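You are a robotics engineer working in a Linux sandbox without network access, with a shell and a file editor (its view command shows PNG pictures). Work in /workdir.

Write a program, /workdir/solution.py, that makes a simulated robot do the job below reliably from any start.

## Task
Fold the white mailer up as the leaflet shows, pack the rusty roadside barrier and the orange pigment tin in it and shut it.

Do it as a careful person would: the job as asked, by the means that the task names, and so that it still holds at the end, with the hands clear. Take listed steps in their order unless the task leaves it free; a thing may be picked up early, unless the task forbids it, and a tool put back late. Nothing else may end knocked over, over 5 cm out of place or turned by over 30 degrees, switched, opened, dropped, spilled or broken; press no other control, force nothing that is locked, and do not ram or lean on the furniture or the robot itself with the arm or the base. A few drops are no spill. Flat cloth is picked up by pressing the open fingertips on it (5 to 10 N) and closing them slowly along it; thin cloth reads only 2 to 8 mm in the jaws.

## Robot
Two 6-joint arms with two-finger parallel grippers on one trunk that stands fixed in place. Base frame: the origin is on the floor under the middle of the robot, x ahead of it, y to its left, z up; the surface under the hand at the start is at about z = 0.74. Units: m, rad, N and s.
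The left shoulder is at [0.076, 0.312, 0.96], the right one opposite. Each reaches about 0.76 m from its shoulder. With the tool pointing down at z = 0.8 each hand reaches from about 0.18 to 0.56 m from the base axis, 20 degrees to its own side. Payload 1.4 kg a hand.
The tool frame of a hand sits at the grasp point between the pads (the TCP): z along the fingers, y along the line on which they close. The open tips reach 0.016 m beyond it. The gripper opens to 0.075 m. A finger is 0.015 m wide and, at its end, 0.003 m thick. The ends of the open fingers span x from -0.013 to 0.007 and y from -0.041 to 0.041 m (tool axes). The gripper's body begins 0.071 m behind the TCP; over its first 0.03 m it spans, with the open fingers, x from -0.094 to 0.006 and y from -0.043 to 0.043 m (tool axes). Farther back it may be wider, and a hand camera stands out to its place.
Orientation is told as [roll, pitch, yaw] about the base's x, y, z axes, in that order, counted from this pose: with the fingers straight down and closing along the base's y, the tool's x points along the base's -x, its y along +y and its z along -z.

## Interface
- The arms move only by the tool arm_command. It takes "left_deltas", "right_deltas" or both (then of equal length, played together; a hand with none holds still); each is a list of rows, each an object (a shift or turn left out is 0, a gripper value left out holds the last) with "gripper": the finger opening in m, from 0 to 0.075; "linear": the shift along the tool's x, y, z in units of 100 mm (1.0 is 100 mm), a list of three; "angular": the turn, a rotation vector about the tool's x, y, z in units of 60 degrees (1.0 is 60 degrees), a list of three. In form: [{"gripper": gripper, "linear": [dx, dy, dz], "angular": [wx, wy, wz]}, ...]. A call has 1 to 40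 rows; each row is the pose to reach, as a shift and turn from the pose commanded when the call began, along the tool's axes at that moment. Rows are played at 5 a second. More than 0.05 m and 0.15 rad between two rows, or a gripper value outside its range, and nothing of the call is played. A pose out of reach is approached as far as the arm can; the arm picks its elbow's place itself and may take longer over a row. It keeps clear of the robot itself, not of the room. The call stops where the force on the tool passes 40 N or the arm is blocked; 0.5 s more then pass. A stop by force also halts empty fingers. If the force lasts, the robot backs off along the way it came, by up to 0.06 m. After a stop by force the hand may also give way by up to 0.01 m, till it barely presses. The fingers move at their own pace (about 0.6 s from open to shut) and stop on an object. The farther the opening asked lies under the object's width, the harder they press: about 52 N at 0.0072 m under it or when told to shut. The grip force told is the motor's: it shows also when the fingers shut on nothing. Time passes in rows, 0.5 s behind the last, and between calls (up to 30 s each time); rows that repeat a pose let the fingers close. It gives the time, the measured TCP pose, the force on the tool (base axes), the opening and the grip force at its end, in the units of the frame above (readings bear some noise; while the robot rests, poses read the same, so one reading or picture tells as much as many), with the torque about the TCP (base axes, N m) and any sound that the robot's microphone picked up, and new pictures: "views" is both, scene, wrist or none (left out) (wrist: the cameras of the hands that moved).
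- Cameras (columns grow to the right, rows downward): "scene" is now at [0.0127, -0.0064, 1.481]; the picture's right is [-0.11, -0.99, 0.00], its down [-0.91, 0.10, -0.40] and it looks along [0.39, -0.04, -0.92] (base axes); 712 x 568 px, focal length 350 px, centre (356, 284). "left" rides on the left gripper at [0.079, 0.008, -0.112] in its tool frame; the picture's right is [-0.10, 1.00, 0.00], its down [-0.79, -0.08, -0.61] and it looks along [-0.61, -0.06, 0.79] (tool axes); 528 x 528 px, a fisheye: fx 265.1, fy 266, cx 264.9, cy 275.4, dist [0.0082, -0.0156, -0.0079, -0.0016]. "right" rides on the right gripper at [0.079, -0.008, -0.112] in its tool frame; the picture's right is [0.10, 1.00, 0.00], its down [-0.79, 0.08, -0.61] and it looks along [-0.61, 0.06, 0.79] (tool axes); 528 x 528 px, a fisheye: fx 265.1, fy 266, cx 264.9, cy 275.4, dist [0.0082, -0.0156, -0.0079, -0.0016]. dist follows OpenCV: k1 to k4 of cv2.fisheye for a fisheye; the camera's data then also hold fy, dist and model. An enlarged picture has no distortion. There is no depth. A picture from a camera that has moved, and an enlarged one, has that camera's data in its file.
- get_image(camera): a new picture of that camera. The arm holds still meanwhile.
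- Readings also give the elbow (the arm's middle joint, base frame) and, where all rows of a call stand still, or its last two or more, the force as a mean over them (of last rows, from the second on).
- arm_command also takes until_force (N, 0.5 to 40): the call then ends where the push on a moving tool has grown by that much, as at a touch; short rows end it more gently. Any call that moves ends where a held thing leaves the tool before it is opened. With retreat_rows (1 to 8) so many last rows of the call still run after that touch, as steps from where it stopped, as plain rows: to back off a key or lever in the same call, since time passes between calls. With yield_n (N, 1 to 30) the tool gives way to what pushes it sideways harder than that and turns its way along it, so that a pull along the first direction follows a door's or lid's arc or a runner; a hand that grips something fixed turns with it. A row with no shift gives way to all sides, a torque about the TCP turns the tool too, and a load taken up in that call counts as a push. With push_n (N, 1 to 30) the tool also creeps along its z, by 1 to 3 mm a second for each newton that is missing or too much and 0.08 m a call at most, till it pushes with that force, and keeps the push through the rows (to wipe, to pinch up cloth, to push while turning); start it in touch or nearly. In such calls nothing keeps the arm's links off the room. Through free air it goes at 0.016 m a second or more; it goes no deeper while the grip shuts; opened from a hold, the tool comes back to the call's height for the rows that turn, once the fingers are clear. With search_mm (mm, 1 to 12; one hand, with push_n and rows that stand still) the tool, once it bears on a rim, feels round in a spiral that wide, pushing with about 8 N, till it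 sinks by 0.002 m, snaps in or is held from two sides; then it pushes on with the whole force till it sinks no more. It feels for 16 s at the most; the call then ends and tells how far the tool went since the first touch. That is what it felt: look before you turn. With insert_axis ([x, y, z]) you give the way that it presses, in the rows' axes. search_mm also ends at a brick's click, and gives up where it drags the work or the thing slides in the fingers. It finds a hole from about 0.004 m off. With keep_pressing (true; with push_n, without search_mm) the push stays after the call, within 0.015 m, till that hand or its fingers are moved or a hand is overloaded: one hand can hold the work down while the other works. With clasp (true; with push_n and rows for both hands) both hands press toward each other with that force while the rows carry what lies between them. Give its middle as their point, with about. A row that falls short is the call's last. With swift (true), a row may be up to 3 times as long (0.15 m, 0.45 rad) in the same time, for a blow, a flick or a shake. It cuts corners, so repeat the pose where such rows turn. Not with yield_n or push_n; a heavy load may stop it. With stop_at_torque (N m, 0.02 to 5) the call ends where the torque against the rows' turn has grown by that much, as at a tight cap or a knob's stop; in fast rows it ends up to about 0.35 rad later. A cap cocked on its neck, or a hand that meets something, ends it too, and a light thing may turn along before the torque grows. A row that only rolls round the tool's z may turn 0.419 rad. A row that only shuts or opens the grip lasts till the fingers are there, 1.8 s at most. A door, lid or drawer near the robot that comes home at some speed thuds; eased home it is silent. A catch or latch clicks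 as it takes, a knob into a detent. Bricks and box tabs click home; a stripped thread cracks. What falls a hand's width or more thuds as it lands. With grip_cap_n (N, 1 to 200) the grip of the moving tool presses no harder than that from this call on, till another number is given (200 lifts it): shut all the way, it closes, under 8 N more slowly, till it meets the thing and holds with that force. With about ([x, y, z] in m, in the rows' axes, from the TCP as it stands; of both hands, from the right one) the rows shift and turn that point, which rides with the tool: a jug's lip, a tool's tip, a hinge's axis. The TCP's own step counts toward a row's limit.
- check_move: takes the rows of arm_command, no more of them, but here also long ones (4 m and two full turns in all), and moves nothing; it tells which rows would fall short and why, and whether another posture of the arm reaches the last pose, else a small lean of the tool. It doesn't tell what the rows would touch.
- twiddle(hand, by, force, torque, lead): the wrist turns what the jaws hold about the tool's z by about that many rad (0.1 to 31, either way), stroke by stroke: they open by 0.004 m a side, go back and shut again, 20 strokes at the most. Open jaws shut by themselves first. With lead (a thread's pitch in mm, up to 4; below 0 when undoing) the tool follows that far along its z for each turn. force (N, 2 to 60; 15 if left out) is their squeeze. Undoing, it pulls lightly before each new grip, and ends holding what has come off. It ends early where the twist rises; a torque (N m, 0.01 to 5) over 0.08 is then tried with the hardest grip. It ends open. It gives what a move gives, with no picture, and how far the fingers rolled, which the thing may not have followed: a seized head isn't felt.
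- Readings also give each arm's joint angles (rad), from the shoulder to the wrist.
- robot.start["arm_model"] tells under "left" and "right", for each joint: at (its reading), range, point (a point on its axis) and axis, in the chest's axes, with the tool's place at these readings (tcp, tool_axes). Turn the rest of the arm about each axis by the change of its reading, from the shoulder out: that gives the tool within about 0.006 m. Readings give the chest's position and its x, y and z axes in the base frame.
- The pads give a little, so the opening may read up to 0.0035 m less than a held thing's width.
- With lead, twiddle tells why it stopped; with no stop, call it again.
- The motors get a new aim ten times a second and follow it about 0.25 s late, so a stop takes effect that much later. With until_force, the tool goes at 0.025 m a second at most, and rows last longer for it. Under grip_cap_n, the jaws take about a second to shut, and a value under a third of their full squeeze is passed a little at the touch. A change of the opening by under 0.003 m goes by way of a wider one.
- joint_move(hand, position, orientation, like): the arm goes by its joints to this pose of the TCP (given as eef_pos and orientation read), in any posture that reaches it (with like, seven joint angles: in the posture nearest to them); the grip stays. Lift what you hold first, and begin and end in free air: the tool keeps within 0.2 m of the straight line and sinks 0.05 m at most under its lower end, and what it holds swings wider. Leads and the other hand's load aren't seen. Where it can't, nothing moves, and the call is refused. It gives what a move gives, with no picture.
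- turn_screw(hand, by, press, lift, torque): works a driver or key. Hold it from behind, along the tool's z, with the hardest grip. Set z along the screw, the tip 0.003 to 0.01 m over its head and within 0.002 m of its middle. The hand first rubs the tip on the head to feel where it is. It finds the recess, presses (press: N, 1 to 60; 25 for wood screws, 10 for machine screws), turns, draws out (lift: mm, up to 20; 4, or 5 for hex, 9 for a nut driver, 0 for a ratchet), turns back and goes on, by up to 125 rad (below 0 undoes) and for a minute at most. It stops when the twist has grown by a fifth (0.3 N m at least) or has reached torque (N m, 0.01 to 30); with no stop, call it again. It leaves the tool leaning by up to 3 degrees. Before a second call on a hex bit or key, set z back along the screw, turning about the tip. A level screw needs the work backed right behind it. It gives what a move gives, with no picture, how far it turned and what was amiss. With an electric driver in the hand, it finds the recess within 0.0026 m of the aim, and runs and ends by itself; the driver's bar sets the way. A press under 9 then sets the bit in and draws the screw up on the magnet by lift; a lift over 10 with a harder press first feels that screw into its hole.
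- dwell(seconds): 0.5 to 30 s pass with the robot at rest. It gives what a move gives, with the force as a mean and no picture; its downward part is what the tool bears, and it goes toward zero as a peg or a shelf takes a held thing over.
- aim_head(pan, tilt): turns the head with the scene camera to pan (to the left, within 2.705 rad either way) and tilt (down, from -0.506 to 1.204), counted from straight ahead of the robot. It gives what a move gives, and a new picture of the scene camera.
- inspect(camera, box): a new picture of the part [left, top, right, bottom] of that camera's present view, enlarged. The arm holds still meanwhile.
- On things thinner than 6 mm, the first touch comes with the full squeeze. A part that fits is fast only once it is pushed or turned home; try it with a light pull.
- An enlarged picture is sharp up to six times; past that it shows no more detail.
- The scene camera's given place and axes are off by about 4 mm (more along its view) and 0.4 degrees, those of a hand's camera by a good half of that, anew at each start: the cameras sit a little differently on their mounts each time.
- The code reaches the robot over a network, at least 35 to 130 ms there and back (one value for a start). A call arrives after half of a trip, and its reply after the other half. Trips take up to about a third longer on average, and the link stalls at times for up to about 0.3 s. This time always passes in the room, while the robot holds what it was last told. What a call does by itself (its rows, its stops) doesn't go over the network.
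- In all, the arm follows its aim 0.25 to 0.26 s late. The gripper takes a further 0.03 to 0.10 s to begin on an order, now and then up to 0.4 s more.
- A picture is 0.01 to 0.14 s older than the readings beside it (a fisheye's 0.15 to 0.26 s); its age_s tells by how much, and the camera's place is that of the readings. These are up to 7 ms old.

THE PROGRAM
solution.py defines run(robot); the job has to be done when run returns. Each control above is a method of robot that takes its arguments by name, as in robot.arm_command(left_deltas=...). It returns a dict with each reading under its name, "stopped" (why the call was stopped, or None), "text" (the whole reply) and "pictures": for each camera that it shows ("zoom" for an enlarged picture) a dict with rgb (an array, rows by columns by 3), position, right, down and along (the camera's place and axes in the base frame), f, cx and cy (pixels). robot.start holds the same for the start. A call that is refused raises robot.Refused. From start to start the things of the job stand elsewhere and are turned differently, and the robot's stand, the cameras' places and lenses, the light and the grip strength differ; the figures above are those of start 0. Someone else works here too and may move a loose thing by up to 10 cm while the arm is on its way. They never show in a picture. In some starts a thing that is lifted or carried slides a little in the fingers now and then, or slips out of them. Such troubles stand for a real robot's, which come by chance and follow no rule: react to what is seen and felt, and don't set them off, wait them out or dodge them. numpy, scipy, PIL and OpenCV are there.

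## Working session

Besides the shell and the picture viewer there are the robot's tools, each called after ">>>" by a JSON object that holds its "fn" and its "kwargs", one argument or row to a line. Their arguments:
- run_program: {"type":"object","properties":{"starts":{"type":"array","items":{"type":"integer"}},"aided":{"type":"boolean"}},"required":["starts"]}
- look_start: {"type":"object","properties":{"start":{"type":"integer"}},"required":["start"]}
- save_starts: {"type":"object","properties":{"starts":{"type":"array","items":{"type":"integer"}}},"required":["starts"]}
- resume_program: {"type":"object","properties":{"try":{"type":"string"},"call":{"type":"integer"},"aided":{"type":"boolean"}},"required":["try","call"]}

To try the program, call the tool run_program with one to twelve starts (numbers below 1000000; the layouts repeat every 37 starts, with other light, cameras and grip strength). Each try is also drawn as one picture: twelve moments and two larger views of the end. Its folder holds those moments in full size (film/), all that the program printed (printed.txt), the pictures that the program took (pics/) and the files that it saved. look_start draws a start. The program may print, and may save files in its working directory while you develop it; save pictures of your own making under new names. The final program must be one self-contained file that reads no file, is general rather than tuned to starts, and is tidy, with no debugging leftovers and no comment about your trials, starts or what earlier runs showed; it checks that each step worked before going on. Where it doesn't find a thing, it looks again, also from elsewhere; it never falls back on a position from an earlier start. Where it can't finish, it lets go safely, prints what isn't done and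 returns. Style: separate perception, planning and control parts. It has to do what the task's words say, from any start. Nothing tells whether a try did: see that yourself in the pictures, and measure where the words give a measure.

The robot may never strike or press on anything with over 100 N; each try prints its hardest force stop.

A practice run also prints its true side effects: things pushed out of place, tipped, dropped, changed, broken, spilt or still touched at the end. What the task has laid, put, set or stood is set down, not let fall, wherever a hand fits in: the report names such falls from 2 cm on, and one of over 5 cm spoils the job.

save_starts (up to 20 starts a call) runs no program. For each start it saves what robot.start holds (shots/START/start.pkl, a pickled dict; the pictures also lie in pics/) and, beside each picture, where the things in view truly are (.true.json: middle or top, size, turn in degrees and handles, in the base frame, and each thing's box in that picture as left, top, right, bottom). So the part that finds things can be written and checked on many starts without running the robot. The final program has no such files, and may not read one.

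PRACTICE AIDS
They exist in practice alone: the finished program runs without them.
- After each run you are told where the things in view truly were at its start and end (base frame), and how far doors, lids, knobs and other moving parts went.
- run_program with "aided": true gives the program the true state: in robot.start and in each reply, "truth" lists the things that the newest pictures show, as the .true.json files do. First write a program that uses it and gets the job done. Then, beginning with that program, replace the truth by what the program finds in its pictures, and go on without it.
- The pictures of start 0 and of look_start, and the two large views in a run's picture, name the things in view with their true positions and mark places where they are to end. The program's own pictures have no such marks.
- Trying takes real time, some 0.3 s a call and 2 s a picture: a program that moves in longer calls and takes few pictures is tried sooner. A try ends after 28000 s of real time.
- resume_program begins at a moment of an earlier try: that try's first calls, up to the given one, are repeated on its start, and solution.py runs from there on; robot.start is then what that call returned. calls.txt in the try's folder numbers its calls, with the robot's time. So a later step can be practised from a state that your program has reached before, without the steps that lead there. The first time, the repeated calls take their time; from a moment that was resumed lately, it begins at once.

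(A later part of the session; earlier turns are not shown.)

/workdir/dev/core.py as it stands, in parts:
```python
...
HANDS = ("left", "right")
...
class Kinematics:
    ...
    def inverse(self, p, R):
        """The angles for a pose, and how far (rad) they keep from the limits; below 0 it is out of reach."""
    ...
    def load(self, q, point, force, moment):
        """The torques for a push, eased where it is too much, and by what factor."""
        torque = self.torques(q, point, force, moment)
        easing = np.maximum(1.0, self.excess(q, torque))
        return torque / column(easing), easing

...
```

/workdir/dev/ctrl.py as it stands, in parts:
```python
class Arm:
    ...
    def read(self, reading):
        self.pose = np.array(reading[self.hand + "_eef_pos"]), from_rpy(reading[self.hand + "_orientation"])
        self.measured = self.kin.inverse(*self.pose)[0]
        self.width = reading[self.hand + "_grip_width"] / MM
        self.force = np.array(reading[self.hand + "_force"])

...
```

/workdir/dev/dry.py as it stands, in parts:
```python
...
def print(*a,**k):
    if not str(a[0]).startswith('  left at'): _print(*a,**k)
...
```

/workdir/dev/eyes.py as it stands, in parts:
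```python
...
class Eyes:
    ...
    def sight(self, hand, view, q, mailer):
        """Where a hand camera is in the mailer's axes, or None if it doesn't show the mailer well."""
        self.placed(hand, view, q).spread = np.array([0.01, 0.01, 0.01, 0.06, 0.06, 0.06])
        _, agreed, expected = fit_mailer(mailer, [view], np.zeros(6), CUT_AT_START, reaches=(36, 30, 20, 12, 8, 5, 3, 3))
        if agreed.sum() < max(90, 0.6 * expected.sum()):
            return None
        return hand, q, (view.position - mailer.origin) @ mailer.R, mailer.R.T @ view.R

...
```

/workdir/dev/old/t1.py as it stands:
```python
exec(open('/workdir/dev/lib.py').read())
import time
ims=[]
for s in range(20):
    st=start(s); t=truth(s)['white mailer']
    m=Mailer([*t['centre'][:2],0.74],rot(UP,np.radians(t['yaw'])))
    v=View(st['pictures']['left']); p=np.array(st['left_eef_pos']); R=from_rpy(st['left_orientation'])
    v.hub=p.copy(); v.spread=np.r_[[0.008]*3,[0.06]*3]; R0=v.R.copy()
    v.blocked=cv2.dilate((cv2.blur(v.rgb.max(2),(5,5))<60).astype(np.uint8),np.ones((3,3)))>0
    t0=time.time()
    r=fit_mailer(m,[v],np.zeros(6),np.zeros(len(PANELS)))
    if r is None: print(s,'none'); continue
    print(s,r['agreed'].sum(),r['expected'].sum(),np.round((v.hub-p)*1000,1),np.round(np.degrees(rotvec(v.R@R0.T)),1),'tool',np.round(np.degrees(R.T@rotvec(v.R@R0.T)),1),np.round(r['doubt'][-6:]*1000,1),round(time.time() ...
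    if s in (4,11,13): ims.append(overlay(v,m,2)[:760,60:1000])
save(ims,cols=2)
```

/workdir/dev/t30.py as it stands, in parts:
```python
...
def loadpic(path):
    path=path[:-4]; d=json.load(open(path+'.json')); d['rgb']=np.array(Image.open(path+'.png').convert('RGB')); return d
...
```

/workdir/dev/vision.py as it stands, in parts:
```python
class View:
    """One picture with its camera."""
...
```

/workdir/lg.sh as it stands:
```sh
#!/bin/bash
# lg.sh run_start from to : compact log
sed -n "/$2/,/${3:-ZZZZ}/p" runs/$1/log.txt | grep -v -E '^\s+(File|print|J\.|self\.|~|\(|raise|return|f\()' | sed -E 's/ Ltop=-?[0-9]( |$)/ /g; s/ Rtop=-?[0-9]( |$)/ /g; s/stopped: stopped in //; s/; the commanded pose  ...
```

```bash
cd /workdir; W=170 ./lg.sh 064_start7 '>> ends' '>> right' | head -90; grep -n '== ' runs/064_start4/log.txt; grep -n '== ' runs/064_start7/log.txt
```

```text
>> ends
plan(1) the left back ear L 0.6 along=13 out=32 pitch=-13 flip=-0
[233] look 739/770 front=33 Lbe=34 Linner=47 Rbe=34 Rinner=44 @371,353,-88 | true:  392,332,-91
[235] gripped L tip[-108, 83, 33] err[2, 1, 3] w=2.2 F[-2, 2, -1] | front=33 Lbe=58 @398,325,-90
[236] led L tip[-92, 83, 38] err[0, 1, 5] w=2.2 F[2, -6, 1] | Lbe=95 @396,332,-91
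[239] look 590/618 front=33 Lbe=75 Linner=46 Rbe=34 Rinner=44 @376,353,-88 | true:  396,332,-91
plan(2) the right back ear L 2.2 along=16 out=30 pitch=-25 flip=0
[242] look 407/431 front=33 Lbe=74 Linner=46 Rbe=34 Rinner=44 @375,352,-88 | true:  396,332,-91
[244] gripped L tip[113, 82, 31] err[3, 3, 4] w=2.2 F[2, 2, 2] | Lbe=76 Rbe=59 @402,331,-91
[245] led L tip[93, 83, 37] err[1, 4, 6] w=2.2 F[0, 7, -1] | Rbe=96 @404,330,-91
[248] look 582/602 front=33 Lbe=75 Linner=47 Rbe=76 Rinner=43 @382,352,-89 | true:  403,331,-92
plan(16) the left back ear L 0.0 along=-9 out=22 pitch=-48 flip=-0
[251] look 585/635 front=33 Lbe=75 Linner=47 Rbe=76 Rinner=44 @382,353,-89 | true:  403,331,-92
[253] gripped L tip[-100, 103, 25] err[0, 0, 2] w=2.0 F[0, -2, 1] | Rbe=76 @404,333,-92
[254] led L tip[-73, -61, 27] err[-7, -4, 4] w=2.2 F[0, 0, -1] | back=2 @412,280,-17
[257] look 538/559 front=34 Lbe=75 Linner=47 Rbe=75 Rinner=44 @393,301,-14 | true: 412,281,-17
plan(1) the left back ear L 0.1 along=-9 out=19 pitch=35 flip=-1
[260] look 675/721 front=34 Lbe=75 Linner=47 Rbe=75 Rinner=44 @393,302,-14 | true: 412,281,-17
[262] gripped L tip[-98, 103, 21] err[-2, 0, 1] w=2.0 F[-3, -2, 1] | back=0 Lbe=88 @410,281,-17
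[263] led L tip[-98, 78, 42] err[-2, -8, 1] w=2.0 F[-2, -3, 2] | back=34 @405,269,-18 z3 tilt1
[266] look 516/558 front=36 back=29 Lbe=75 Linner=47 Rbe=76 Rinner=44 @386,290,-15 | true: 404,269,-18 z2 tilt2
plan(1) the left back ear L 0.0 along=-9 out=37 pitch=51 flip=-1
[269] look 641/695 front=36 back=29 Lbe=75 Linner=47 Rbe=76 Rinner=43 @386,291,-15 | true: Linner=44 404,269,-18 z2 tilt2
[271] gripped L tip[-98, 81, 55] err[-2, 0, 1] w=2.0 F[-1, -1, 1] | back=30 @403,269,-18 z2 tilt2
[272] led L tip[-97, 67, 57] err[-1, 6, -1] w=2.0 F[-4, -2, 1] | back=37 @401,263,-18 z1 tilt1
[275] look 532/576 front=34 back=36 Lbe=75 Linner=46 Rbe=75 Rinner=43 @383,283,-15 | true: 401,263,-18 z2 tilt1
== ends call 275 t=649 real=1333
>> front
plan(18) the front L 8.9 along=56 out=30 pitch=-7 flip=0
[278] look 387/481 front=35 back=36 Lbe=77 Linner=46 Rbe=75 Rinner=44 @384,282,-15 | true: 401,263,-18 z2 tilt1
[280] gripped L tip[55, -71, 32] err[-2, 4, 4] w=2.2 F[2, -2, 2] | front=59 Lbe=76 Rinner=41 @404,268,-19 z1 tilt1
[281] led L tip[-49, -148, 29] err[-1, 7, 3] w=2.2 F[-3, 6, 3] | front=52 back=36 Rinner=34 @342,231,-52
[284] look 396/436 front=48 back=35 Lbe=76 Linner=47 Rbe=75 Rinner=36 @325,246,-49 | true: 342,230,-52
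plan(3) the left inner L 1.9 along=44 out=37 pitch=-21 flip=-0
[287] look 626/735 front=47 back=35 Lbe=75 Linner=47 Rbe=75 Rinner=36 @325,248,-49 | true: 342,230,-52
[289] gripped L tip[-188, 42, 35] err[1, -3, 2] w=2.0 F[0, 0, 0] | front=47 Linner=55 @346,228,-51
[291] led L tip[6, 3, 32] err[-7, -1, 2] w=2.0 F[-4, -6, 4] | Linner=51 @314,33,-88
[294] look 641/723 front=47 back=35 Lbe=75 Linner=48 Rbe=74 Rinner=26 @307,48,-85 | true:  314,33,-88
plan(18) the right inner R 0.0 along=-3 out=38 pitch=7 flip=0
[298] look 682/770 front=47 back=35 Lbe=75 Linner=48 Rbe=74 Rinner=26 @306,48,-85 | true:  314,33,-88
[300] gripped R tip[188, -2, 42] err[0, 1, 6] w=2.2 F[2, -2, 1] | Linner=45 Rinner=47 @320,59,-87
[301] led R tip[108, 95, 44] err[-6, -3, 11] w=1.7 F[0, -11, 5] | back=33 @308,116,-58
[304] look 667/743 front=46 back=33 Lbe=74 Linner=47 Rbe=75 Rinner=39 @297,130,-55 | true:  308,116,-58
plan(6) the right inner R 0.1 along=-5 out=33 pitch=8 flip=0
[307] look 655/732 front=46 back=33 Lbe=74 Linner=47 Rbe=75 Rinner=39 @297,131,-55 | true:  308,116,-58
[309] gripped R tip[185, -5, 37] err[-2, 0, 7] w=2.2 F[1, 3, 1] | Rinner=55 @305,125,-58
[310] led R tip[213, -15, 32] err[-5, -1, 5] w=2.2 F[-2, -3, 1] | Rinner=48 @314,106,-60
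[313] look 674/743 front=46 back=32 Lbe=74 Linner=47 Rbe=75 Rinner=42 @305,119,-57 | true:  314,105,-60
plan(6) the right inner R 0.1 along=-5 out=32 pitch=9 flip=1
[316] look 672/737 front=46 back=32 Lbe=74 Linner=46 Rbe=75 Rinner=42 @305,120,-57 | true:  314,105,-60
[318] gripped R tip[184, -9, 30] err[-1, -3, 2] w=2.0 F[2, 3, -1] | Rinner=55 @315,111,-60
[319] led R tip[202, -10, 27] err[-3, -4, 2] w=2.0 F[-2, -2, 0] | Rinner=48 @320,100,-60
[322] look 656/720 front=46 back=32 Lbe=74 Linner=46 Rbe=74 Rinner=44 @311,115,-57 | true:  320,100,-60
plan(8) the floor R 4.5 x=151 y=-3 lean_x=35 lean_y=-10 roll=170
[325] look 663/730 front=46 back=32 Lbe=74 Linner=46 Rbe=74 Rinner=44 @310,115,-57 | true:  320,100,-60
[326] pinned R tip[148, -9, 1] err[-3, -8, -1] w=0.0 F[1, 2, 20] | Rinner=41 @320,100,-60
plan(1) the front wall L 7.5 along=59 out=45 pitch=3 flip=0
[329] look 283/313 front=47 back=32 Lbe=74 Linner=46 Rbe=75 Rinner=44 @309,114,-57 | true:  320,100,-60
[332] upright L tip[58, -64, 53] err[-1, -1, 7] w=2.5 F[-6, -2, 1] | front=86 @320,100,-60
[333] pressed L tip[56, -14, 21] err[-3, -12, 16] w=31.6 F[-1, -3, 23] | front=144 Lfe=-14 Rfe=-14 @320,100,-60
[339] look 299/311 front=79 back=32 Lbe=74 Linner=46 Rbe=75 Rinner=44 @311,114,-58 | true:  321,100,-61
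plan(21) the front L 0.0 along=16 out=33 pitch=-6 flip=0
[343] look 304/315 front=80 back=31 Lbe=75 Linner=46 Rfe=-4 Rbe=75 Rinner=44 @310,115,-58 | true:  321,100,-61
[345] gripped L tip[14, -68, 36] err[-2, -1, 2] w=2.2 F[0, -1, 1] | front=78 Lfe=-3 Rfe=-3 @320,100,-61
[346] led L tip[-85, 57, 36] err[-5, -1, 2] w=2.2 F[4, 1, -1] |  @384,239,-68
[349] look 440/466 front=79 back=32 Lbe=75 Linner=47 Rbe=75 Rinner=43 @366,257,-65 | true:  384,240,-68
plan(2) the left front ear L 4.6 along=-8 out=42 pitch=99 flip=-0
[352] look 537/554 front=79 back=33 Lbe=75 Linner=46 Rfe=-4 Rbe=74 Rinner=43 @367,260,-65 | true: 384,240,-68
[354] gripped L tip[-136, -66, 43] err[0, -1, 1] w=2.0 F[0, -3, 1] | front=88 @382,239,-68 z2 tilt1
[356] led L tip[-95, -21, 42] err[0, -2, -1] w=2.0 F[-1, -7, 2] | front=90 Lfe=86 @379,233,-72
[359] look 697/740 front=79 back=33 Lfe=76 Lbe=74 Linner=46 Rbe=74 Rinner=43 @364,251,-69 | true:  380,232,-72
plan(1) the right front ear L 0.4 along=-6 out=42 pitch=76 flip=1
[362] look 328/343 front=79 back=33 Lfe=76 Lbe=74 Linner=47 Rfe=-4 Rbe=74 Rinner=44 @364,251,-69 | true:  380,232,-72
[364] gripped L tip[134, -66, 42] err[-2, -1, 1] w=2.0 F[-3, -1, 1] | front=88 Lfe=77 @380,233,-72 z2 tilt1
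[366] led L tip[95, -19, 42] err[0, 1, 1] w=2.0 F[1, 2, 0] | front=90 Rfe=88 @377,232,-70
[369] look 493/530 front=79 back=34 Lfe=76 Lbe=75 Linner=47 Rfe=77 Rbe=75 Rinner=43 @361,251,-67 | true:  377,232,-70
== front call 369 t=928 real=2232
>> right
3:== sur call 5 t=9 real=17
7:== cal call 40 t=111 real=262
18:== aside call 68 t=155 real=349
80:== edges call 210 t=497 real=1048
107:== ends call 255 t=598 real=1263
133:== front call 305 t=722 real=1470
3:== sur call 5 t=9 real=16
7:== cal call 39 t=118 real=286
18:== aside call 73 t=173 real=391
82:== edges call 230 t=543 real=1113
109:== ends call 275 t=649 real=1333
159:== front call 369 t=928 real=2232
```

```bash
cd /workdir; cat dev/eyes.py; for s in 7 1 6 16 4; do sed -n 1,12p runs/064_start$s/log.txt | cut -c1-260; done
```

```text
ON_TABLE = np.array([0.006, 0.006, 0.0, 0.0, 0.0, 0.04])
LOOSE = np.array([0.015, 0.015, 0.0, 0.0, 0.0, 0.08])
CUT_AT_START = np.zeros(len(PANELS))


def camera_pose(kin, q, errors, seat):
    """Where a hand camera is at these read angles; errors are the joints' offsets and the mount's shift and turn."""
    p, R = kin.forward(q + errors[:6] + kin.sag(q))[:2]
    R_seat = R @ cv2.Rodrigues(errors[9:12])[0]
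    return p + R @ errors[6:9] + R_seat @ seat[0], R_seat @ seat[1]


class Eyes:
    """Takes pictures and places their cameras by what is known of their errors."""

    def __init__(self, robot, hands):
        self.robot, self.hands = robot, hands
        self.seats, self.errors, self.head, self.head_error = {}, {}, None, np.zeros(6)
        for hand in HANDS:
            view, (p, R) = View(robot.start["pictures"][hand]), hands[hand].pose
            self.seats[hand], self.errors[hand] = ((view.position - p) @ R, R.T @ view.R), np.zeros(12)

    def mask_arms(self, view):
        mask = np.zeros(view.blocked.shape, np.uint8)
        for arm in self.hands.arms.values():
            balls = arm_balls(arm.kin, arm.angles(), arm.width)
            sight = balls - view.position
            shown = (unit(sight) @ view.R[:, 2] > 0.15) & (np.linalg.norm(sight, axis=1) > RADII + 0.045)
            centres = view.project(balls)
            sizes = view.focal[0] * (RADII + 0.002) / np.maximum(sight @ view.R[:, 2], 0.02)
            if view.dist is not None:
                sizes = view.focal[0] * (RADII + 0.002) / np.linalg.norm(sight, axis=1)
            for centre, size in zip(centres[shown], sizes[shown]):
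                cv2.circle(mask, np.round(centre).astype(int).tolist(), int(size), 1, -1)
        dark = cv2.blur(view.rgb.max(2), (5, 5)) < 0.28 * np.percentile(view.rgb.max(2), 90)
        view.blocked = cv2.dilate(mask | dark, np.ones((3, 3))) > 0
        return view

    def raw(self, hand):
        """A picture of a hand's camera as given, and the arm's read angles that go with it."""
        view = View(self.robot.get_image(camera=hand)["pictures"][hand])
        R = view.R @ self.seats[hand][1].T
        return view, self.hands[hand].kin.inverse(view.position - R @ self.seats[hand][0], R)[0]

    def placed(self, hand, view, q):
        arm = self.hands[hand]
        view.position, view.R = camera_pose(arm.kin, q - arm.kin.FLEX * arm.torque, self.errors[hand], self.seats[hand])
        view.hub = view.position - view.R @ self.seats[hand][1].T @ self.seats[hand][0]
        view.spread = np.array([0.0015, 0.0015, 0.0015, 0.006, 0.006, 0.006])
        return self.mask_arms(view)

    def wrist(self, hand):
        return self.placed(hand, *self.raw(hand))

    def corrected(self, picture):
        view = View(picture)
        view.nudge(self.head_error)
        view.spread = np.array([0.0015, 0.0015, 0.0015, 0.0015, 0.0015, 0.002])
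        return self.mask_arms(view)

    def scene(self, pan=None, tilt=None):
        reply = self.robot.get_image(camera="scene") if pan is None else self.robot.aim_head(pan=pan, tilt=tilt)
        self.head = self.corrected(reply["pictures"]["scene"])
        return self.head

    def close_up(self, points, margin=15):
        """The part of the scene camera's view round these points, enlarged."""
        pixels = self.head.project(points)
        size = np.array(self.head.rgb.shape[1::-1])
        half = min(((np.ptp(pixels, axis=0) + 2 * margin) / size).max(), 1.0) * size / 2
        centre = np.clip((pixels.min(0) + pixels.max(0)) / 2, half, size - half)
        box = np.round(np.r_[centre - half, centre + half]).astype(int).tolist()
        return self.corrected(self.robot.inspect(camera="scene", box=box)["pictures"]["zoom"])

    def learn_mount(self, hand, view, q):
        arm = self.hands[hand]
        error = mount_error(view, *arm.kin.forward(q)[:2], arm.width * MM)
        if error is not None:
            self.errors[hand][6:9] = error
        return error

    def sight(self, hand, view, q, mailer):
        """Where a hand camera is in the mailer's axes, or None if it doesn't show the mailer well."""
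        self.placed(hand, view, q).spread = np.array([0.01, 0.01, 0.01, 0.06, 0.06, 0.06])
        _, agreed, expected = fit_mailer(mailer, [view], np.zeros(6), CUT_AT_START, reaches=(36, 30, 20, 12, 8, 5, 3, 3))
        if agreed.sum() < max(90, 0.6 * expected.sum()):
            return None
        return hand, q, (view.position - mailer.origin) @ mailer.R, mailer.R.T @ view.R

    def calibrate(self, sights, mailer, mounts):
        """Finds the joints' offsets, the mounts' errors and the place near the mailer's that explain these sights."""
        spread = np.r_[[0.015] * 3, [0.08] * 3, 0.0006, 0.0006, 0.002, [0.005] * 3]
        prior = np.r_[np.concatenate([np.r_[np.zeros(6), mounts[hand], np.zeros(3)] for hand in HANDS]), 0, 0, 0]

        def moved(x):
            return mailer.laid(*(mailer.origin[:2] + x[24:26]), mailer.yaw + np.degrees(x[26]))

        def misses(x):
            blank, rows = moved(x), [(x - prior) / np.r_[spread, spread, 0.005, 0.005, 0.007]]
            for hand, q, position, R in sights:
                seat, errors = self.seats[hand], x[12 * HANDS.index(hand):][:12]
                p_model, R_model = camera_pose(self.hands[hand].kin, q, errors, seat)
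                to_tcp = -seat[1].T @ seat[0]
                rows.append((p_model + R_model @ to_tcp - blank.origin - blank.R @ (position + R @ to_tcp)) / 0.0012)
                rows.append(rotvec(R_model @ (blank.R @ R).T) / 0.006)
            return np.concatenate(rows)
        x = least_squares(misses, prior, loss="soft_l1", x_scale=0.01).x
        for i, hand in enumerate(HANDS):
            self.errors[hand] = x[12 * i:12 * i + 12]
            self.hands[hand].reoffset(self.errors[hand][:6])
        return moved(x)

    def calibrate_head(self, mailer):
        view = self.close_up(rim_of(mailer))
        position, R = view.position, view.R
        view.spread = np.array([0.004, 0.004, 0.006, 0.007, 0.007, 0.007])
        _, agreed, expected = fit_mailer(mailer, [view], np.zeros(6), CUT_AT_START)
        if agreed.sum() > 0.5 * expected.sum():
            turn = view.R @ R.T @ cv2.Rodrigues(self.head_error[3:])[0]
            self.head_error = np.r_[self.head_error[:3] + view.position - position, rotvec(turn)]

    def track(self, mailer, views, unsure, pose_spread=ON_TABLE):
        """The mailer as these views show it, and the share of its edges that agree.

        unsure gives for some creases the angles between which they are searched.
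        """
        locked = mailer.locked()
        mailer, unsure = mailer.folded(locked), {name: span for name, span in unsure.items() if name not in locked}
        loose = CARRIED_BY[:, [INDEX[name] for name in unsure]].any(1)
        angle_spread = np.where(mailer.angles != 0, 0.06, 0.01)
        angle_spread[[INDEX[name] for name in locked]] = 0.012
        shown = np.array([name not in locked or name.split()[-1] not in ("ear", "inner") for name in INDEX])
        cameras = [(v.position, v.R, v.hub) for v in views]
        mailer = fit_mailer(mailer, views, pose_spread, angle_spread / 2, shown & ~loose)[0]
        for name, (low, high) in unsure.items():
            tried = np.arange(low, high + 1, 1.5)
            scores = [agreement(mailer.folded({name: a}), views, CARRIED_BY[:, INDEX[name]])
                      - abs(a - mailer[name]) / 15 for a in tried]
            mailer = mailer.folded({name: tried[np.argmax(scores)]})
            angle_spread[INDEX[name]] = 0.06
        for view, camera in zip(views, cameras):
            view.position, view.R, view.hub = camera
        return fit_mailer(mailer, views, pose_spread, angle_spread, shown, (10, 8, 5, 3, 3))
>> sur
[ 0.2    0.75  -0.28   0.625]  @300,375,-84 {'next table': ([0.6, -0.61, 0.74], 0), 'leaflet': ([0.646, -0.054, 0.849], -2)}
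== sur call 5 t=9 real=16
>> cal
12 sights [('left', array([2. , 0.3, 0.3, 4. , 3.4, 0.4]), array([-1. ,  0.1,  1.2])), ('right', array([ 3.2,  0.1,  0.6, -3.9, -0.8,  0.2]), array([-5.2,  0.3,  0.3]))] [-6.789 -3.029  1.799 -2.895  0.57  48.162]
  [39] look 392/394  @268,385,-84 | true:  291,370,-86
== cal call 39 t=118 real=286
>> aside
  plan(1) the barrier R 0.0 turn=-149 end=-8 lean=-0
  [47] picked R tip[480, -2, -3] err[2, -2, -3] w=35.3 F[-1, 2, 2] |  @291,370,-86
  [52] set R tip[619, -44, -1] err[0, -2, -1] w=35.3 F[0, 0, 1] |  @291,370,-86
  left at [ 0.296 -0.238  0.754] [ 0.296 -0.239  0.752] 172.0
>> sur
[ 0.175  0.725 -0.33   0.56 ]  @370,285,-112 {'next table': ([0.6, -0.66, 0.74], 0), 'leaflet': ([0.663, -0.155, 0.849], -2)}
== sur call 5 t=9 real=16
>> cal
12 sights [('left', array([ 3.3, -0.2,  0.4,  2.1, -0.8,  4.8]), array([-0.5, -0.7,  3.3])), ('right', array([ 2.7, -0.1,  0.1, -3.5, -1. ,  2.2]), array([ 2.1, -1.1, -2.2]))] [ 2.    -1.948  3.31   1.915 -3.748 46.468]
  [39] look 431/438  @365,303,-112 | true:  375,286,-114
== cal call 39 t=111 real=268
>> aside
  plan(1) the barrier R 0.0 turn=-93 end=-40 lean=-0
  [47] picked R tip[465, 177, -2] err[3, -1, -2] w=35.2 F[1, -1, 4] |  @375,286,-114
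  [54] set R tip[573, 167, -1] err[1, -2, -1] w=35.2 F[-2, 4, -1] |  @375,286,-114
  left at [ 0.312 -0.29   0.753] [ 0.31  -0.291  0.752] 175.0
>> sur
[ 0.21   0.76  -0.375  0.52 ]  @455,200,12 {'next table': ([0.6, -0.705, 0.74], 0), 'leaflet': ([0.66, -0.145, 0.849], 0)}
== sur call 5 t=10 real=18
>> cal
12 sights [('left', array([-0.2, -0.4,  0.6,  0.8,  1.9, -0.4]), array([ 0. , -2.3, -0.7])), ('right', array([ 0.1,  0.4,  0. ,  0.9, -0.4, -0.4]), array([0.4, 1.3, 1.2]))] [-7.962 -5.249  6.802  2.149 -0.604 -3.919]
  [40] look 413/413  @446,195,10 | true:  451,191,10
== cal call 40 t=106 real=253
>> aside
  plan(1) the barrier R 0.0 turn=-149 end=-8 lean=-0
  [48] picked R tip[-220, -258, -1] err[-1, 0, -1] w=35.1 F[0, 0, 5] |  @451,191,10
  [53] set R tip[-223, -453, 0] err[0, 0, 0] w=35.1 F[1, 1, 3] |  @451,191,10
  left at [ 0.307 -0.292  0.753] [ 0.304 -0.29   0.752] 172.0
>> sur
[ 0.17   0.735 -0.33   0.57 ]  @310,290,-60 {'next table': ([0.6, -0.66, 0.74], 0), 'leaflet': ([0.662, -0.072, 0.849], -1)}
== sur call 5 t=9 real=13
>> cal
12 sights [('left', array([-2. , -1. ,  0.8, -4.9,  3.3, -5.8]), array([ 1.9,  2.2, -1.6])), ('right', array([-2.2,  1. , -0.7,  1. ,  0.1, -1.4]), array([ 1. , -0.6, -0.9]))] [ 12.18   -2.692   2.007  -3.908  -0.27  -22.248]
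  [39] look 390/391  @329,276,-61 | true:  311,281,-60
== cal call 39 t=124 real=288
>> aside
  plan(2) the barrier R 6.9 turn=58 end=-61 lean=32
  [47] picked R tip[215, -208, 3] err[2, 1, 0] w=35.3 F[3, 0, 7] |  @311,281,-60
  [54] set R tip[446, -317, 2] err[0, 2, -1] w=35.3 F[-2, -5, 4] |  @311,281,-60
  left at [ 0.267 -0.269  0.751] [ 0.267 -0.268  0.752] 167.00000000000003
>> sur
[ 0.265  0.87  -0.335  0.575]  @460,225,-68 {'next table': ([0.6, -0.665, 0.74], 0), 'leaflet': ([0.78, -0.124, 0.849], -2)}
== sur call 5 t=9 real=17
>> cal
12 sights [('left', array([ 2.2,  0.4, -0.4,  3.1, -0.9,  1.1]), array([0.9, 0.7, 2.3])), ('right', array([ 2.1, -0.2,  0.6, -2.7, -1.5,  0.5]), array([ 0.2,  0.3, -1.8]))] [-3.087 -3.027  0.469 -6.947  9.593 40.527]
  [40] look 464/464  @435,232,-67 | true:  443,219,-69
== cal call 40 t=111 real=262
>> aside
  plan(1) the barrier R 0.0 turn=-149 end=-8 lean=-0
  [46] picked R tip[210, -178, -1] err[-2, 0, -1] w=35.2 F[0, 1, 3] |  @443,219,-69
  [51] set R tip[473, -250, -1] err[-1, -1, -1] w=35.2 F[-1, 0, 1] |  @443,219,-69
  left at [ 0.394 -0.303  0.752] [ 0.392 -0.302  0.752] 0.0
```

```bash
cd /workdir; cat dev/ctrl.py dev/dbg.py
```

```text
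class Arm:
    """What is known of one arm: its errors, its last command and the true angles that this aims at."""

    def __init__(self, hand, reading):
        self.hand, self.kin = hand, Kinematics(hand)
        self.trim, self.drag, self.torque, self.shift = np.zeros(6), np.zeros(6), np.zeros(6), np.zeros(3)
        self.read(reading)
        self.aim, self.target, self.opening, self.adrift = self.pose, self.angles(), min(self.width, OPEN), True

    def read(self, reading):
        self.pose = np.array(reading[self.hand + "_eef_pos"]), from_rpy(reading[self.hand + "_orientation"])
        self.measured = self.kin.inverse(*self.pose)[0]
        self.width = reading[self.hand + "_grip_width"] / MM
        self.force = np.array(reading[self.hand + "_force"])

    def reoffset(self, offsets):
        self.target, self.kin.offsets = self.target + offsets - self.kin.offsets, offsets

    def angles(self):
        return self.measured + self.kin.offsets + self.kin.sag(self.measured) - self.kin.FLEX * self.torque

    def place(self, tip=(0, 0, 0)):
        p, R = self.kin.forward(self.angles())[:2]
        return p + self.shift + R @ tip * MM

    def lag(self):
        """How far the hand is from where it was to go."""
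        return np.linalg.norm(self.kin.forward(self.target)[0] + self.shift - self.place())

    def command(self, q, torque):
        """The pose to ask for, so that the arm comes to rest at q under this load."""
        self.drag = np.clip(self.drag + (q - self.target) / 0.002, -1, 1)
        self.target, self.torque = q, torque
        return self.kin.forward(self.kin.asked(q, torque) + self.kin.FRICTION * self.drag + self.trim)[:2]

    def goal(self, step):
        q = self.kin.inverse(step.p - self.shift, step.R)[0]
        return q, self.kin.load(q, step.tip, step.push, step.moment)[0], step.opening, step.speed


def bridged(rows):
    """The rows after the first, with more between those that lie too far apart to be played."""
    dense = []
    for (p0, R0, _), (p1, R1, opening) in zip(rows[:-1], rows[1:]):
        turn = rotvec(R1 @ R0.T)
        count = 1 + int(max(np.linalg.norm(p1 - p0) / 0.048, np.linalg.norm(turn) / 0.145))
        dense += [(p0 + share * (p1 - p0), cv2.Rodrigues(share * turn)[0] @ R0, opening)
                  for share in np.arange(1, count + 1) / count]
    return dense


class Hands:
    """Plays steps on the arms."""

    def __init__(self, robot):
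        self.robot, self.reply, self.clicks = robot, robot.start, 0
        self.arms = {hand: Arm(hand, robot.start) for hand in HANDS}

    def __getitem__(self, hand):
        return self.arms[hand]

    def play(self, hand, rows, **options):
        """Rows are (position, axes, opening). Tells whether all of them ran."""
        arm = self[hand]
        rows = bridged([(*arm.aim, arm.opening)] + rows)
        for first in range(0, len(rows), 40):
            part, (p0, R0) = rows[first:first + 40], arm.aim
            options[hand + "_deltas"] = [{"gripper": float(opening * MM), "linear": (R0.T @ (p - p0) * 10).tolist(),
                                          "angular": (rotvec(R0.T @ R) * 3 / np.pi).tolist()} for p, R, opening in part]
            self.reply = self.robot.arm_command(**options)
            self.clicks += self.reply["text"].count("click")
            for each in self.arms.values():
                each.read(self.reply)
            *arm.aim, arm.opening = part[-1]
            if self.reply["stopped"] or "out of reach" in self.reply["text"]:
                arm.torque = np.zeros(6)
                arm.aim, arm.target, arm.adrift = arm.pose, arm.angles(), True
                return False
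        return True

    def run(self, hand, goals, **options):
        """Goals are (angles, torques, opening, speed)."""
        arm, rows = self[hand], []
        for q, torque, opening, speed in goals:
            ends = np.array([arm.target + arm.torque / arm.kin.STIFFNESS, q + torque / arm.kin.STIFFNESS])
            p, R = arm.kin.forward(np.linspace(*ends, 9))[:2]
            shift = 8 * np.linalg.norm(np.diff(p, axis=0), axis=1).max()
            turn = 8 * np.linalg.norm(rotvec(R[1:] @ R[:-1].transpose(0, 2, 1)), axis=1).max()
            count = max(1, int(np.ceil(max(shift / (0.2 * speed), turn / min(0.1, 2 * speed)))))
            legs = zip(np.linspace(arm.target, q, count + 1)[1:], np.linspace(arm.torque, torque, count + 1)[1:])
            rows += [(*arm.command(*leg), opening) for leg in legs]
        return self.play(hand, rows, **options)

    def follow(self, hand, steps, **options):
        return self.run(hand, [self[hand].goal(step) for step in steps], **options)

    def insist(self, hand, steps, together=False, **options):
        """Follows steps that may well be stopped on the way, each to its end, and with less force each time."""
        arm = self[hand]
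        if together and self.follow(hand, steps, **options):
            return
        first = np.argmin([np.linalg.norm(step.p - arm.place()) for step in steps]) if together else 0
        for step in steps[first:]:
            q, torque, *rest = arm.goal(step)
            any(self.run(hand, [(q, torque * share, *rest)], **options) for share in (1, 0.92, 0.8))

    def steer(self, hand, steps, within=0.016):
        """Follows steps in contact, and adds what one falls short by to the next; gives how many were reached."""
        arm = self[hand]
        for reached, step in enumerate(steps):
            done = self.follow(hand, [step])
            tell(JJ, hand, "steer")
            if not done or arm.lag() > within:
                return reached
            arm.trim = np.clip(arm.trim + 0.7 * (arm.target - arm.angles()), -arm.kin.TRIM, arm.kin.TRIM)
        return len(steps)

    def travel(self, hand, way, opening):
        """Goes through free air by these joint angles."""
        arm = self[hand]
        arm.trim = np.zeros(6)
        done = self.run(hand, [(q, np.zeros(6), opening, 0.16) for q in way + way[-1:]])
        if done and (arm.adrift or np.abs(arm.angles() - arm.target).max() > 0.03):
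            arm.aim, arm.adrift = arm.kin.forward(arm.measured + arm.kin.FRICTION * arm.drag)[:2], False
            arm.target = arm.angles()
            done = self.run(hand, [(way[-1], np.zeros(6), opening, 0.16)])
        return done

    def settle(self, hand, within=0.001):
        """Works off what the joints' friction leaves of the last move in free air."""
        arm = self[hand]
        for _ in range(3):
            miss = arm.target - arm.angles()
            if arm.lag() < within:
                break
            off = np.abs(miss) > 0.0012
            arm.trim = arm.trim + 0.8 * np.clip(miss, -0.02, 0.02) * off
            arm.drag = np.where(off, np.clip(arm.drag + 1.2 * np.sign(miss), -1, 1), arm.drag)
            self.play(hand, [(*arm.command(arm.target, arm.torque), arm.opening)])

    def anchor(self, hand, step):
        """Takes a hand that has made contact to be where this step has it."""
        arm = self[hand]
        arm.shift = arm.shift + step.p + step.R @ step.tip - arm.place(step.tip / MM)

    def squeeze(self, hand, opening, force=200):
        """Moves the fingers alone and gives the width that they come to."""
        self.play(hand, [(*self[hand].aim, opening)] * 2, grip_cap_n=force)
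        return self[hand].width

np.set_printoptions(precision=3, suppress=True, linewidth=220)
import builtins, pickle, os, time, sys, traceback
from PIL import Image
_log=open('log.txt','w')
def print(*a,**k): builtins.print(*a,**k,file=_log,flush=True)
TR={}
def short(n): return n[13:].replace('outer wall','wall').replace('wall top','top').replace('inner wall','inner').replace('lid wing','wing').replace('tuck flap','flap').replace('front wall','front').replace('back wall','back')
def ab(n): return n.replace('left ','L').replace('right ','R').replace('front ear','fe').replace('back ear','be').replace(' ','')
class Spy:
    def __init__(s,robot,n=0): s.r=robot; s.n=n; s.start=robot.start; s.Refused=robot.Refused; s.fresh={}; s.t=0; s.upd(robot.start)
    def upd(s,r):
        s.t=r.get('time',s.t)
        for t in r.get('truth',[]):
            k=short(t['name']) if 'now' in t else t['name']; TR[k]=t['now'] if 'now' in t else t; s.fresh[k]=s.n
    def __getattr__(s,name):
        f=getattr(s.r,name)
        def call(**k):
            assert time.time()-T0<LIMIT,'time up'
            r=f(**k); s.n+=1; s.upd(r); open('texts.txt','a').write(f'#{s.n} {name} '+str({a:(len(b) if isinstance(b,list) else b) for a,b in k.items()})+'\n'+str(r.get('text'))+'\n')
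            if r.get('stopped'): print(f'   !! call {s.n} stopped:',r['stopped'])
            if 'out of reach' in r.get('text',''): print(f'   !! call {s.n}',[l for l in r['text'].split('\n') if 'out of reach' in l][0][45:])
            if 'heard' in r.get('text',''): print(f'   ~~ call {s.n}',r['text'][r['text'].index('heard'):].split('\n')[0])
            return r
        return call
SPY=JJ=None
def truth_line(m=None):
    out=[f"{ab(k)}={TR[k]:.0f}{'' if SPY.fresh[k]==SPY.n else '?'}" for k in INDEX if k in TR and abs(TR[k])>1.5]
    t=TR.get('white mailer')
    if t: out.append(f"@{t['centre'][0]*1000:.0f},{t['centre'][1]*1000:.0f},{t['yaw']:.0f}"+(f" z{t['centre'][2]*1000-741:.0f} tilt{t['tilt']}" if t['tilt'] or t['centre'][2]>0.7425 else ''))
    return ' '.join(out)
def est_line(m): return ' '.join(f"{ab(k)}={m[k]:.0f}" for k in INDEX if abs(m[k])>3.5)+f" @{m.origin[0]*1000:.0f},{m.origin[1]*1000:.0f},{m.yaw:.0f}"
def diff_line(m):
    t=TR.get('white mailer')
    if not t: return ''
    return 'true: '+' '.join(f"{ab(k)}={TR[k]:.0f}" for k in INDEX if k in TR and SPY.fresh[k]>=SPY.n-1 and abs(TR[k]-m[k])>3.5)+' '+truth_line().split('@')[-1]
LAST={}
def changes():
    out=[f"{ab(k)}={TR[k]:.0f}" for k in INDEX if k in TR and abs(TR[k]-LAST.get(k,0))>1.5]
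    LAST.update({k:TR[k] for k in INDEX if k in TR and abs(TR[k]-LAST.get(k,0))>1.5})
    return ' '.join(out)+' @'+truth_line().split('@')[-1]
def overlay(view,m):
    im=view.rgb.copy(); im[view.blocked]=im[view.blocked]*0.6+[0,0,60]
    panel,place,pix,nor=outline_in(view,m.frames)
    if len(pix):
      off,f=find_edges(view,pix,nor,3)
      for p,o,ff in zip(pix,off,f): cv2.circle(im,tuple(np.round(p*16).astype(int).tolist()),16,(0,200,0) if ff and abs(o)<1.5 else (255,0,0),-1,cv2.LINE_AA,4)
    return im
def tell(J,h,tag):
    a=J.hands[h]; m=J.mailer; R=a.kin.forward(a.angles())[1]
    loc=lambda p:np.round((p-m.origin)@m.R*1000).astype(int).tolist()
    e=(a.place()-a.kin.forward(a.target)[0]-a.shift)@m.R*1000
    print(f"  [{SPY.n}] {tag} {h[0].upper()} tip{loc(a.place(TIP))} err{np.round(e).astype(int).tolist()} w={a.width:.1f} F{np.round(a.force@m.R).astype(int).tolist()} |",changes())
def snap(J,h=None,scene=True):
    if h: J.eyes.wrist(h)
    if scene: J.eyes.close_up(rim_of(J.mailer))
def instrument(cls):
    track=Eyes.track
    def track2(s,m,views,*aa):
        pickle.dump((m,[{**v.__dict__,'tones':None} for v in views],aa,{k:TR[k] for k in TR if SPY.fresh[k]>=SPY.n-2}),open(f'look{SPY.n:03}.pkl','wb'))
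        r=m2,ag,ex=track(s,m,views,*aa); ims=[overlay(v,m2) for v in views]; H=max(i.shape[0] for i in ims)
        Image.fromarray(np.hstack([np.pad(i,((0,H-i.shape[0]),(0,0),(0,0))) for i in ims])).save(f'ov{SPY.n:03}.jpg',quality=88)
        print(f"  [{SPY.n}] look {ag.sum():.0f}/{ex.sum():.0f}",est_line(m2),'|',diff_line(m2))
        return r
    Eyes.track=track2
    fa=cls.find_again
    def fa2(s): print('  !! ASTRAY',(['']*3+traceback.format_exc().strip().split('\n'))[-3].strip()[-60:]); ASTRAYS.append(1); assert len(ASTRAYS)<=RECOVER; return fa(s)
    cls.find_again=fa2
    choose=Planner.choose
    def choose2(s,hand,build,ranges,*a,**k):
        c,v=choose(s,hand,build,ranges,*a,**k)
        s.count=getattr(s,'count',0)+1
        return c,v
    Planner.choose=choose2
    app=cls.set_out
    def app2(s,*plans):
        for plan in plans: print(f"  plan({s.planner.count}) {plan.move.what} {plan.hand[0].upper()} {plan.cost:.1f}",' '.join(f'{k}={x:.0f}' for k,x in plan.values.items())); s.planner.count=0
        return app(s,*plans)
    cls.set_out=app2
def checkpoint(J,name):
    r=J.hands.robot; rep=J.hands.reply; J.hands.robot=J.eyes.robot=None; J.hands.reply={k:v for k,v in rep.items() if k!='pictures'}
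    pickle.dump((J,SPY.n,dict(TR)),open(f'cp_{name}.pkl','wb')); J.hands.robot=J.eyes.robot=r
    print(f'== {name} call {SPY.n} t={SPY.t:.0f} real={time.time()-T0:.0f}')
T0=time.time()
def begin(robot,cls):
    """new job, or the one of /workdir/resume.txt when resumed"""
    global SPY
    if robot.start.get('time',0)>0.5:
        path=open('/workdir/resume.txt').read().strip(); J,n,tr=pickle.load(open(path,'rb'))
        SPY=Spy(robot,n); TR.update(tr); SPY.fresh={k:0 for k in TR}; J.hands.robot=J.eyes.robot=SPY; J.__class__=cls; J.__dict__.setdefault('unsure',{}); J.hands.__dict__.setdefault('clicks',0)
        return J,path.split('cp_')[-1][:-4]
    SPY=Spy(robot); return cls(SPY),None
def stages(robot,cls,todo,until=None):
    register(); instrument(cls); J,done=begin(robot,cls); globals()['JJ']=J; names=[n for n,_ in todo]
    try:
        for n,f in todo[names.index(done)+1 if done else 0:]:
            print('>>',n); f(J); checkpoint(J,n)
            if n==until: break
    except Exception: print(traceback.format_exc()[-900:])
def register():
    import types
    m=types.ModuleType('sol'); sys.modules['sol']=m; mine=Mailer.__module__
    for k,v in list(globals().items()):
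        if isinstance(v,type) and v.__module__==mine: v.__module__='sol'; setattr(m,k,v)
def cal(J):
    s=J.calibrate(); print(len(s),'sights',[(h,np.degrees(J.eyes.errors[h][:6]).round(1),(J.eyes.errors[h][6:9]*1000).round(1)) for h in HANDS],J.eyes.head_error*1000)
    J.look()
def sur(J):
    J.survey(); r=J.room; print(np.round([r.near,r.far,r.right,r.left],3),est_line(J.mailer),{k:(b.centre.round(3).tolist(),round(np.degrees(b.yaw))) for k,b in J.room.blocks.items()})
EACH=False; RECOVER=6; ASTRAYS=[]; LIMIT=4500
```

```bash
cd /workdir; ls runs/064_start7/pics | head -40; cat dev/t30.py | head -50; cat /tmp/t1.py | head -30; cat dev/core.py | sed -n 75,153p
```

```text
000_left.json
000_left.png
000_right.json
000_right.png
000_scene.json
000_scene.png
006_scene.json
006_scene.png
007_zoom.json
007_zoom.png
010_left.json
010_left.png
013_left.json
013_left.png
016_left.json
016_left.png
019_left.json
019_left.png
021_left.json
021_left.png
025_left.json
025_left.png
030_right.json
030_right.png
033_right.json
033_right.png
036_right.json
036_right.png
039_right.json
039_right.png
042_right.json
042_right.png
045_right.json
045_right.png
048_zoom.json
048_zoom.png
049_zoom.json
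049_zoom.png
050_scene.json
050_scene.png
import os,sys,glob,json,pickle; os.chdir('/tmp')
src=open('/workdir/solution.py').read().replace("_log=open('log.txt','w')","_log=sys.stdout").replace("import builtins, pickle","import sys, builtins, pickle")
exec(src); register()
def loadpic(path):
    path=path[:-4]; d=json.load(open(path+'.json')); d['rgb']=np.array(Image.open(path+'.png').convert('RGB')); return d
def wristview(J,pic,hand='right',width=60):
    view=View(pic); e=J.eyes; R=view.R@e.seats[hand][1].T; arm=J.hands[hand]
    q=arm.kin.inverse(view.position-R@e.seats[hand][0],R)[0]; arm.measured=q; arm.torque=np.zeros(6); arm.width=width
    return e.placed(hand,view,q)
def draw(view,blocks):
    im=view.rgb.copy(); im[view.blocked]=im[view.blocked]*0.6+[0,0,60]
    for b,c in blocks:
        if b is not None:
            for p in view.project(b.rim()): cv2.circle(im,tuple(np.round(p).astype(int).tolist()),1,c,-1)
    return im
def mont(ims,cols=3,w=440):
    ims=[cv2.resize(i,(w,w*i.shape[0]//i.shape[1]),interpolation=cv2.INTER_AREA) for i in ims]; h=max(i.shape[0] for i in ims)
    out=np.zeros((h*((len(ims)+cols-1)//cols),w*cols,3),np.uint8)
    for k,i in enumerate(ims): out[k//cols*h:k//cols*h+i.shape[0],k%cols*w:k%cols*w+w]=i
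    Image.fromarray(out).save('/workdir/pics/m.png')
import sys,os,time,json,glob; os.chdir('/tmp')
src=open('/workdir/solution.py').read().replace("_log=open('log.txt','w')","_log=sys.stdout").replace("import builtins, pickle","import sys, builtins, pickle")
exec(src); register()
for f in sorted(glob.glob('/workdir/runs/063_start*/cp_ends.pkl')):
    J=pickle.load(open(f,'rb'))[0]; J.planner.random=np.random.default_rng(1); J.holding=None
    t0=time.time(); J.choose_rolling_place(); print(round(time.time()-t0),end="s "); h=J.home(); m=J.mailer.laid(*h).folded({'front':82,'left front ear':77,'right front ear':77,'left back ear':77,'right back ear':77})
    t=time.time(); J.mailer=m
    c0=J.plan_hold(m,{},pin_move,side_move('right'))[0]
    m=m.folded({'right wall':30,'right inner':47})
    c=J.plan_hold(m,{'back':89},prop_move,roll_move('right'))[0]
    print(f.split('/')[-2],h.round(3),round(m['back']),'side',round(c0),'roll',round(c),'gap',J.room.mailer_gaps(m,h).round(3),'leaflet',J.room.blocks['leaflet'].centre.round(2),round(time.time()-t))
    FRICTION = np.radians([0.08, 0.42, 0.33, 0.18, 0.2, 0.22])

    def __init__(self, hand):
        self.side = 1 if hand == "left" else -1
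        self.base = np.array([0.06, 0.3 * self.side, 0.0])
        self.offsets = np.zeros(6)

    def from_reading(self, angles):
        swing, shoulder, _, elbow, pitch, yaw, roll = angles
        return np.array([-self.side * swing, shoulder, elbow, pitch, self.side * (yaw - np.pi / 2), -self.side * roll])

    def forward(self, q):
        """The TCP, the tool's axes, and a point and the axis of each joint."""
        q = np.asarray(q, float)[..., None]
        swing, shoulder, elbow, pitch, yaw, roll = (q[..., i, :] for i in range(6))
        ahead = np.cos(swing) * [1, 0, 0] + np.sin(swing) * [0, 1, 0]
        across = ahead[..., [1, 0, 2]] * [-1, 1, 0]

        def dipped(angle):
            return ahead * np.cos(angle) - UP * np.sin(angle)
        fore = shoulder + elbow - np.pi / 2
        link, back = dipped(fore + pitch), dipped(fore + pitch - np.pi / 2)
        points = [self.base + 0 * ahead, self.base + ahead * self.SHOULDER[0] + UP * self.SHOULDER[1]]
        points.append(points[-1] + self.UPPER * dipped(shoulder - np.pi / 2))
        points.append(points[-1] + self.FORE * dipped(fore - self.FORE_BEND))
        points += [points[-1] + self.WRIST * link] * 2
        z, aside = link * np.cos(yaw) + across * np.sin(yaw), across * np.cos(yaw) - link * np.sin(yaw)
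        R = np.stack([aside * np.sin(roll) - back * np.cos(roll), aside * np.cos(roll) + back * np.sin(roll), z], -1)
        axes = [UP + 0 * ahead, across, across, across, back, z]
        return points[-1] + R @ self.TCP, R, np.stack(points, -2), np.stack(axes, -2)

    def inverse(self, p, R):
        """The angles for a pose, and how far (rad) they keep from the limits; below 0 it is out of reach."""
        wrist = p - R @ self.TCP - self.base
        swing = np.arctan2(wrist[..., 1], wrist[..., 0])
        ahead = np.stack([np.cos(swing), np.sin(swing), 0 * swing], -1)
        z = R[..., 2]
        yaw = np.arcsin(np.clip(np.sum(z * np.cross(UP, ahead), -1), -1, 1))
        dip = (np.arctan2(-z[..., 2], np.sum(z * ahead, -1)) + np.pi / 2) % (2 * np.pi) - np.pi / 2
        back = ahead * np.sin(dip)[..., None] + UP * np.cos(dip)[..., None]
        roll = np.arctan2(-np.sum(np.cross(z, back) * R[..., 0], -1), -np.sum(back * R[..., 0], -1))
        out = np.hypot(wrist[..., 0], wrist[..., 1]) - self.WRIST * np.cos(dip) - self.SHOULDER[0]
        rise = wrist[..., 2] + self.WRIST * np.sin(dip) - self.SHOULDER[1]
        span = np.hypot(out, rise)
        bend = np.arccos(np.clip((span ** 2 - self.UPPER ** 2 - self.FORE ** 2) / (2 * self.UPPER * self.FORE), -1, 1))
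        shoulder = np.arctan2(out, rise) - np.arctan2(self.FORE * np.sin(bend), self.UPPER + self.FORE * np.cos(bend))
        elbow = bend + self.FORE_BEND
        q = np.stack([swing, shoulder, elbow, dip - (shoulder + elbow - np.pi / 2), yaw, roll], -1)
        margin = np.minimum(self.margin(q), self.margin(q - self.offsets))
        return q, np.minimum(margin, (self.UPPER + self.FORE - 0.004 - span) * 6)

    def margin(self, q):
        return np.minimum(q - self.LOW, self.HIGH - q).min(-1)

    def torques(self, q, point, force, moment=(0, 0, 0)):
        """What a force at a point of the tool (tool axes, from the TCP) and a moment do to each joint."""
        p, R, points, axes = self.forward(q)
        levers = np.cross(axes, (p + turned(R, point))[..., None, :] - points)
        return turned(levers, np.asarray(force, float)) + turned(axes, np.asarray(moment, float))

    def excess(self, q, torque):
        """How many times farther these torques would leave the tool behind its aim than the robot puts up with."""
        p, _, points, axes = self.forward(q)
        turns = column(torque / self.STIFFNESS) * axes
        shift = np.sum(np.cross(turns, p[..., None, :] - points), -2)
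        return np.maximum(np.linalg.norm(turns.sum(-2), axis=-1) / 0.36, np.linalg.norm(shift, axis=-1) / 0.118)

    def load(self, q, point, force, moment):
        """The torques for a push, eased where it is too much, and by what factor."""
        torque = self.torques(q, point, force, moment)
        easing = np.maximum(1.0, self.excess(q, torque))
        return torque / column(easing), easing

    def sag(self, q):
        return self.FLEX * self.torques(q, np.array([-0.044, 0.0, -0.096]), -8.8 * UP)

    def asked(self, q, torque=0.0):
        """The angles to ask for, so that the soft joints come to rest at q under this load."""
        return q - self.offsets - self.sag(q - self.offsets) + torque * (1 / self.STIFFNESS + self.FLEX)
```

```bash
cd /workdir; cat > /tmp/t3.py <<'EOF'
exec(open('/workdir/dev/t30.py').read())
out={}
for S in sys.argv[1:]:
    d=f'/workdir/runs/064_start{S}/'
    J,_,tr=pickle.load(open(d+'cp_sur.pkl','rb')); J2,_,tr2=pickle.load(open(d+'cp_cal.pkl','rb'))
    files=[f for f in sorted(glob.glob(d+'pics/*.png')) if 5<int(os.path.basename(f)[:3])<48 and ('left' in f or 'right' in f)][:12]
    e=J2.eyes; sights=[]
    for f in files:
        hand='left' if f.endswith('left.png') else 'right'
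        view=View(loadpic(f)); R=view.R@e.seats[hand][1].T; arm=J2.hands[hand]
        q=arm.kin.inverse(view.position-R@e.seats[hand][0],R)[0]; arm.measured=q; arm.torque=np.zeros(6); arm.width=75
        s=e.sight(hand,view,q,J2.mailer)
        if s: sights.append(s)
    t=tr2['white mailer']
    out[S]=(sights,(t['centre'][0],t['centre'][1],t['yaw']),{h:e.errors[h].copy() for h in HANDS},e.seats,J2.mailer.pose)
    print(S,len(sights),out[S][1],J2.mailer.pose)
pickle.dump(out,open('/tmp/sights.pkl','wb'))
EOF
time python3 /tmp/t3.py 7 1 4 16 6 0 2 2>&1 | tail -12; ls runs | grep 064
```

```text
7 12 (0.291, 0.37, -86.0) [  0.268   0.385 -83.506]
1 12 (0.375, 0.286, -114.0) [   0.365    0.303 -111.538]
4 12 (0.443, 0.219, -69.0) [  0.435   0.232 -66.618]
16 12 (0.311, 0.281, -60.0) [  0.329   0.276 -61.255]
6 12 (0.451, 0.191, 10.0) [ 0.446  0.195 10.206]
0 12 (0.445, 0.142, -52.0) [  0.459   0.143 -51.724]
2 11 (0.426, 0.18, -42.0) [  0.429   0.178 -42.851]
064_start0
064_start1
064_start13
064_start16
064_start2
064_start3
064_start4
064_start5
064_start6
064_start7
064_start8
064_start9
real	0m18.688s
user	0m17.894s
sys	0m0.387s
```

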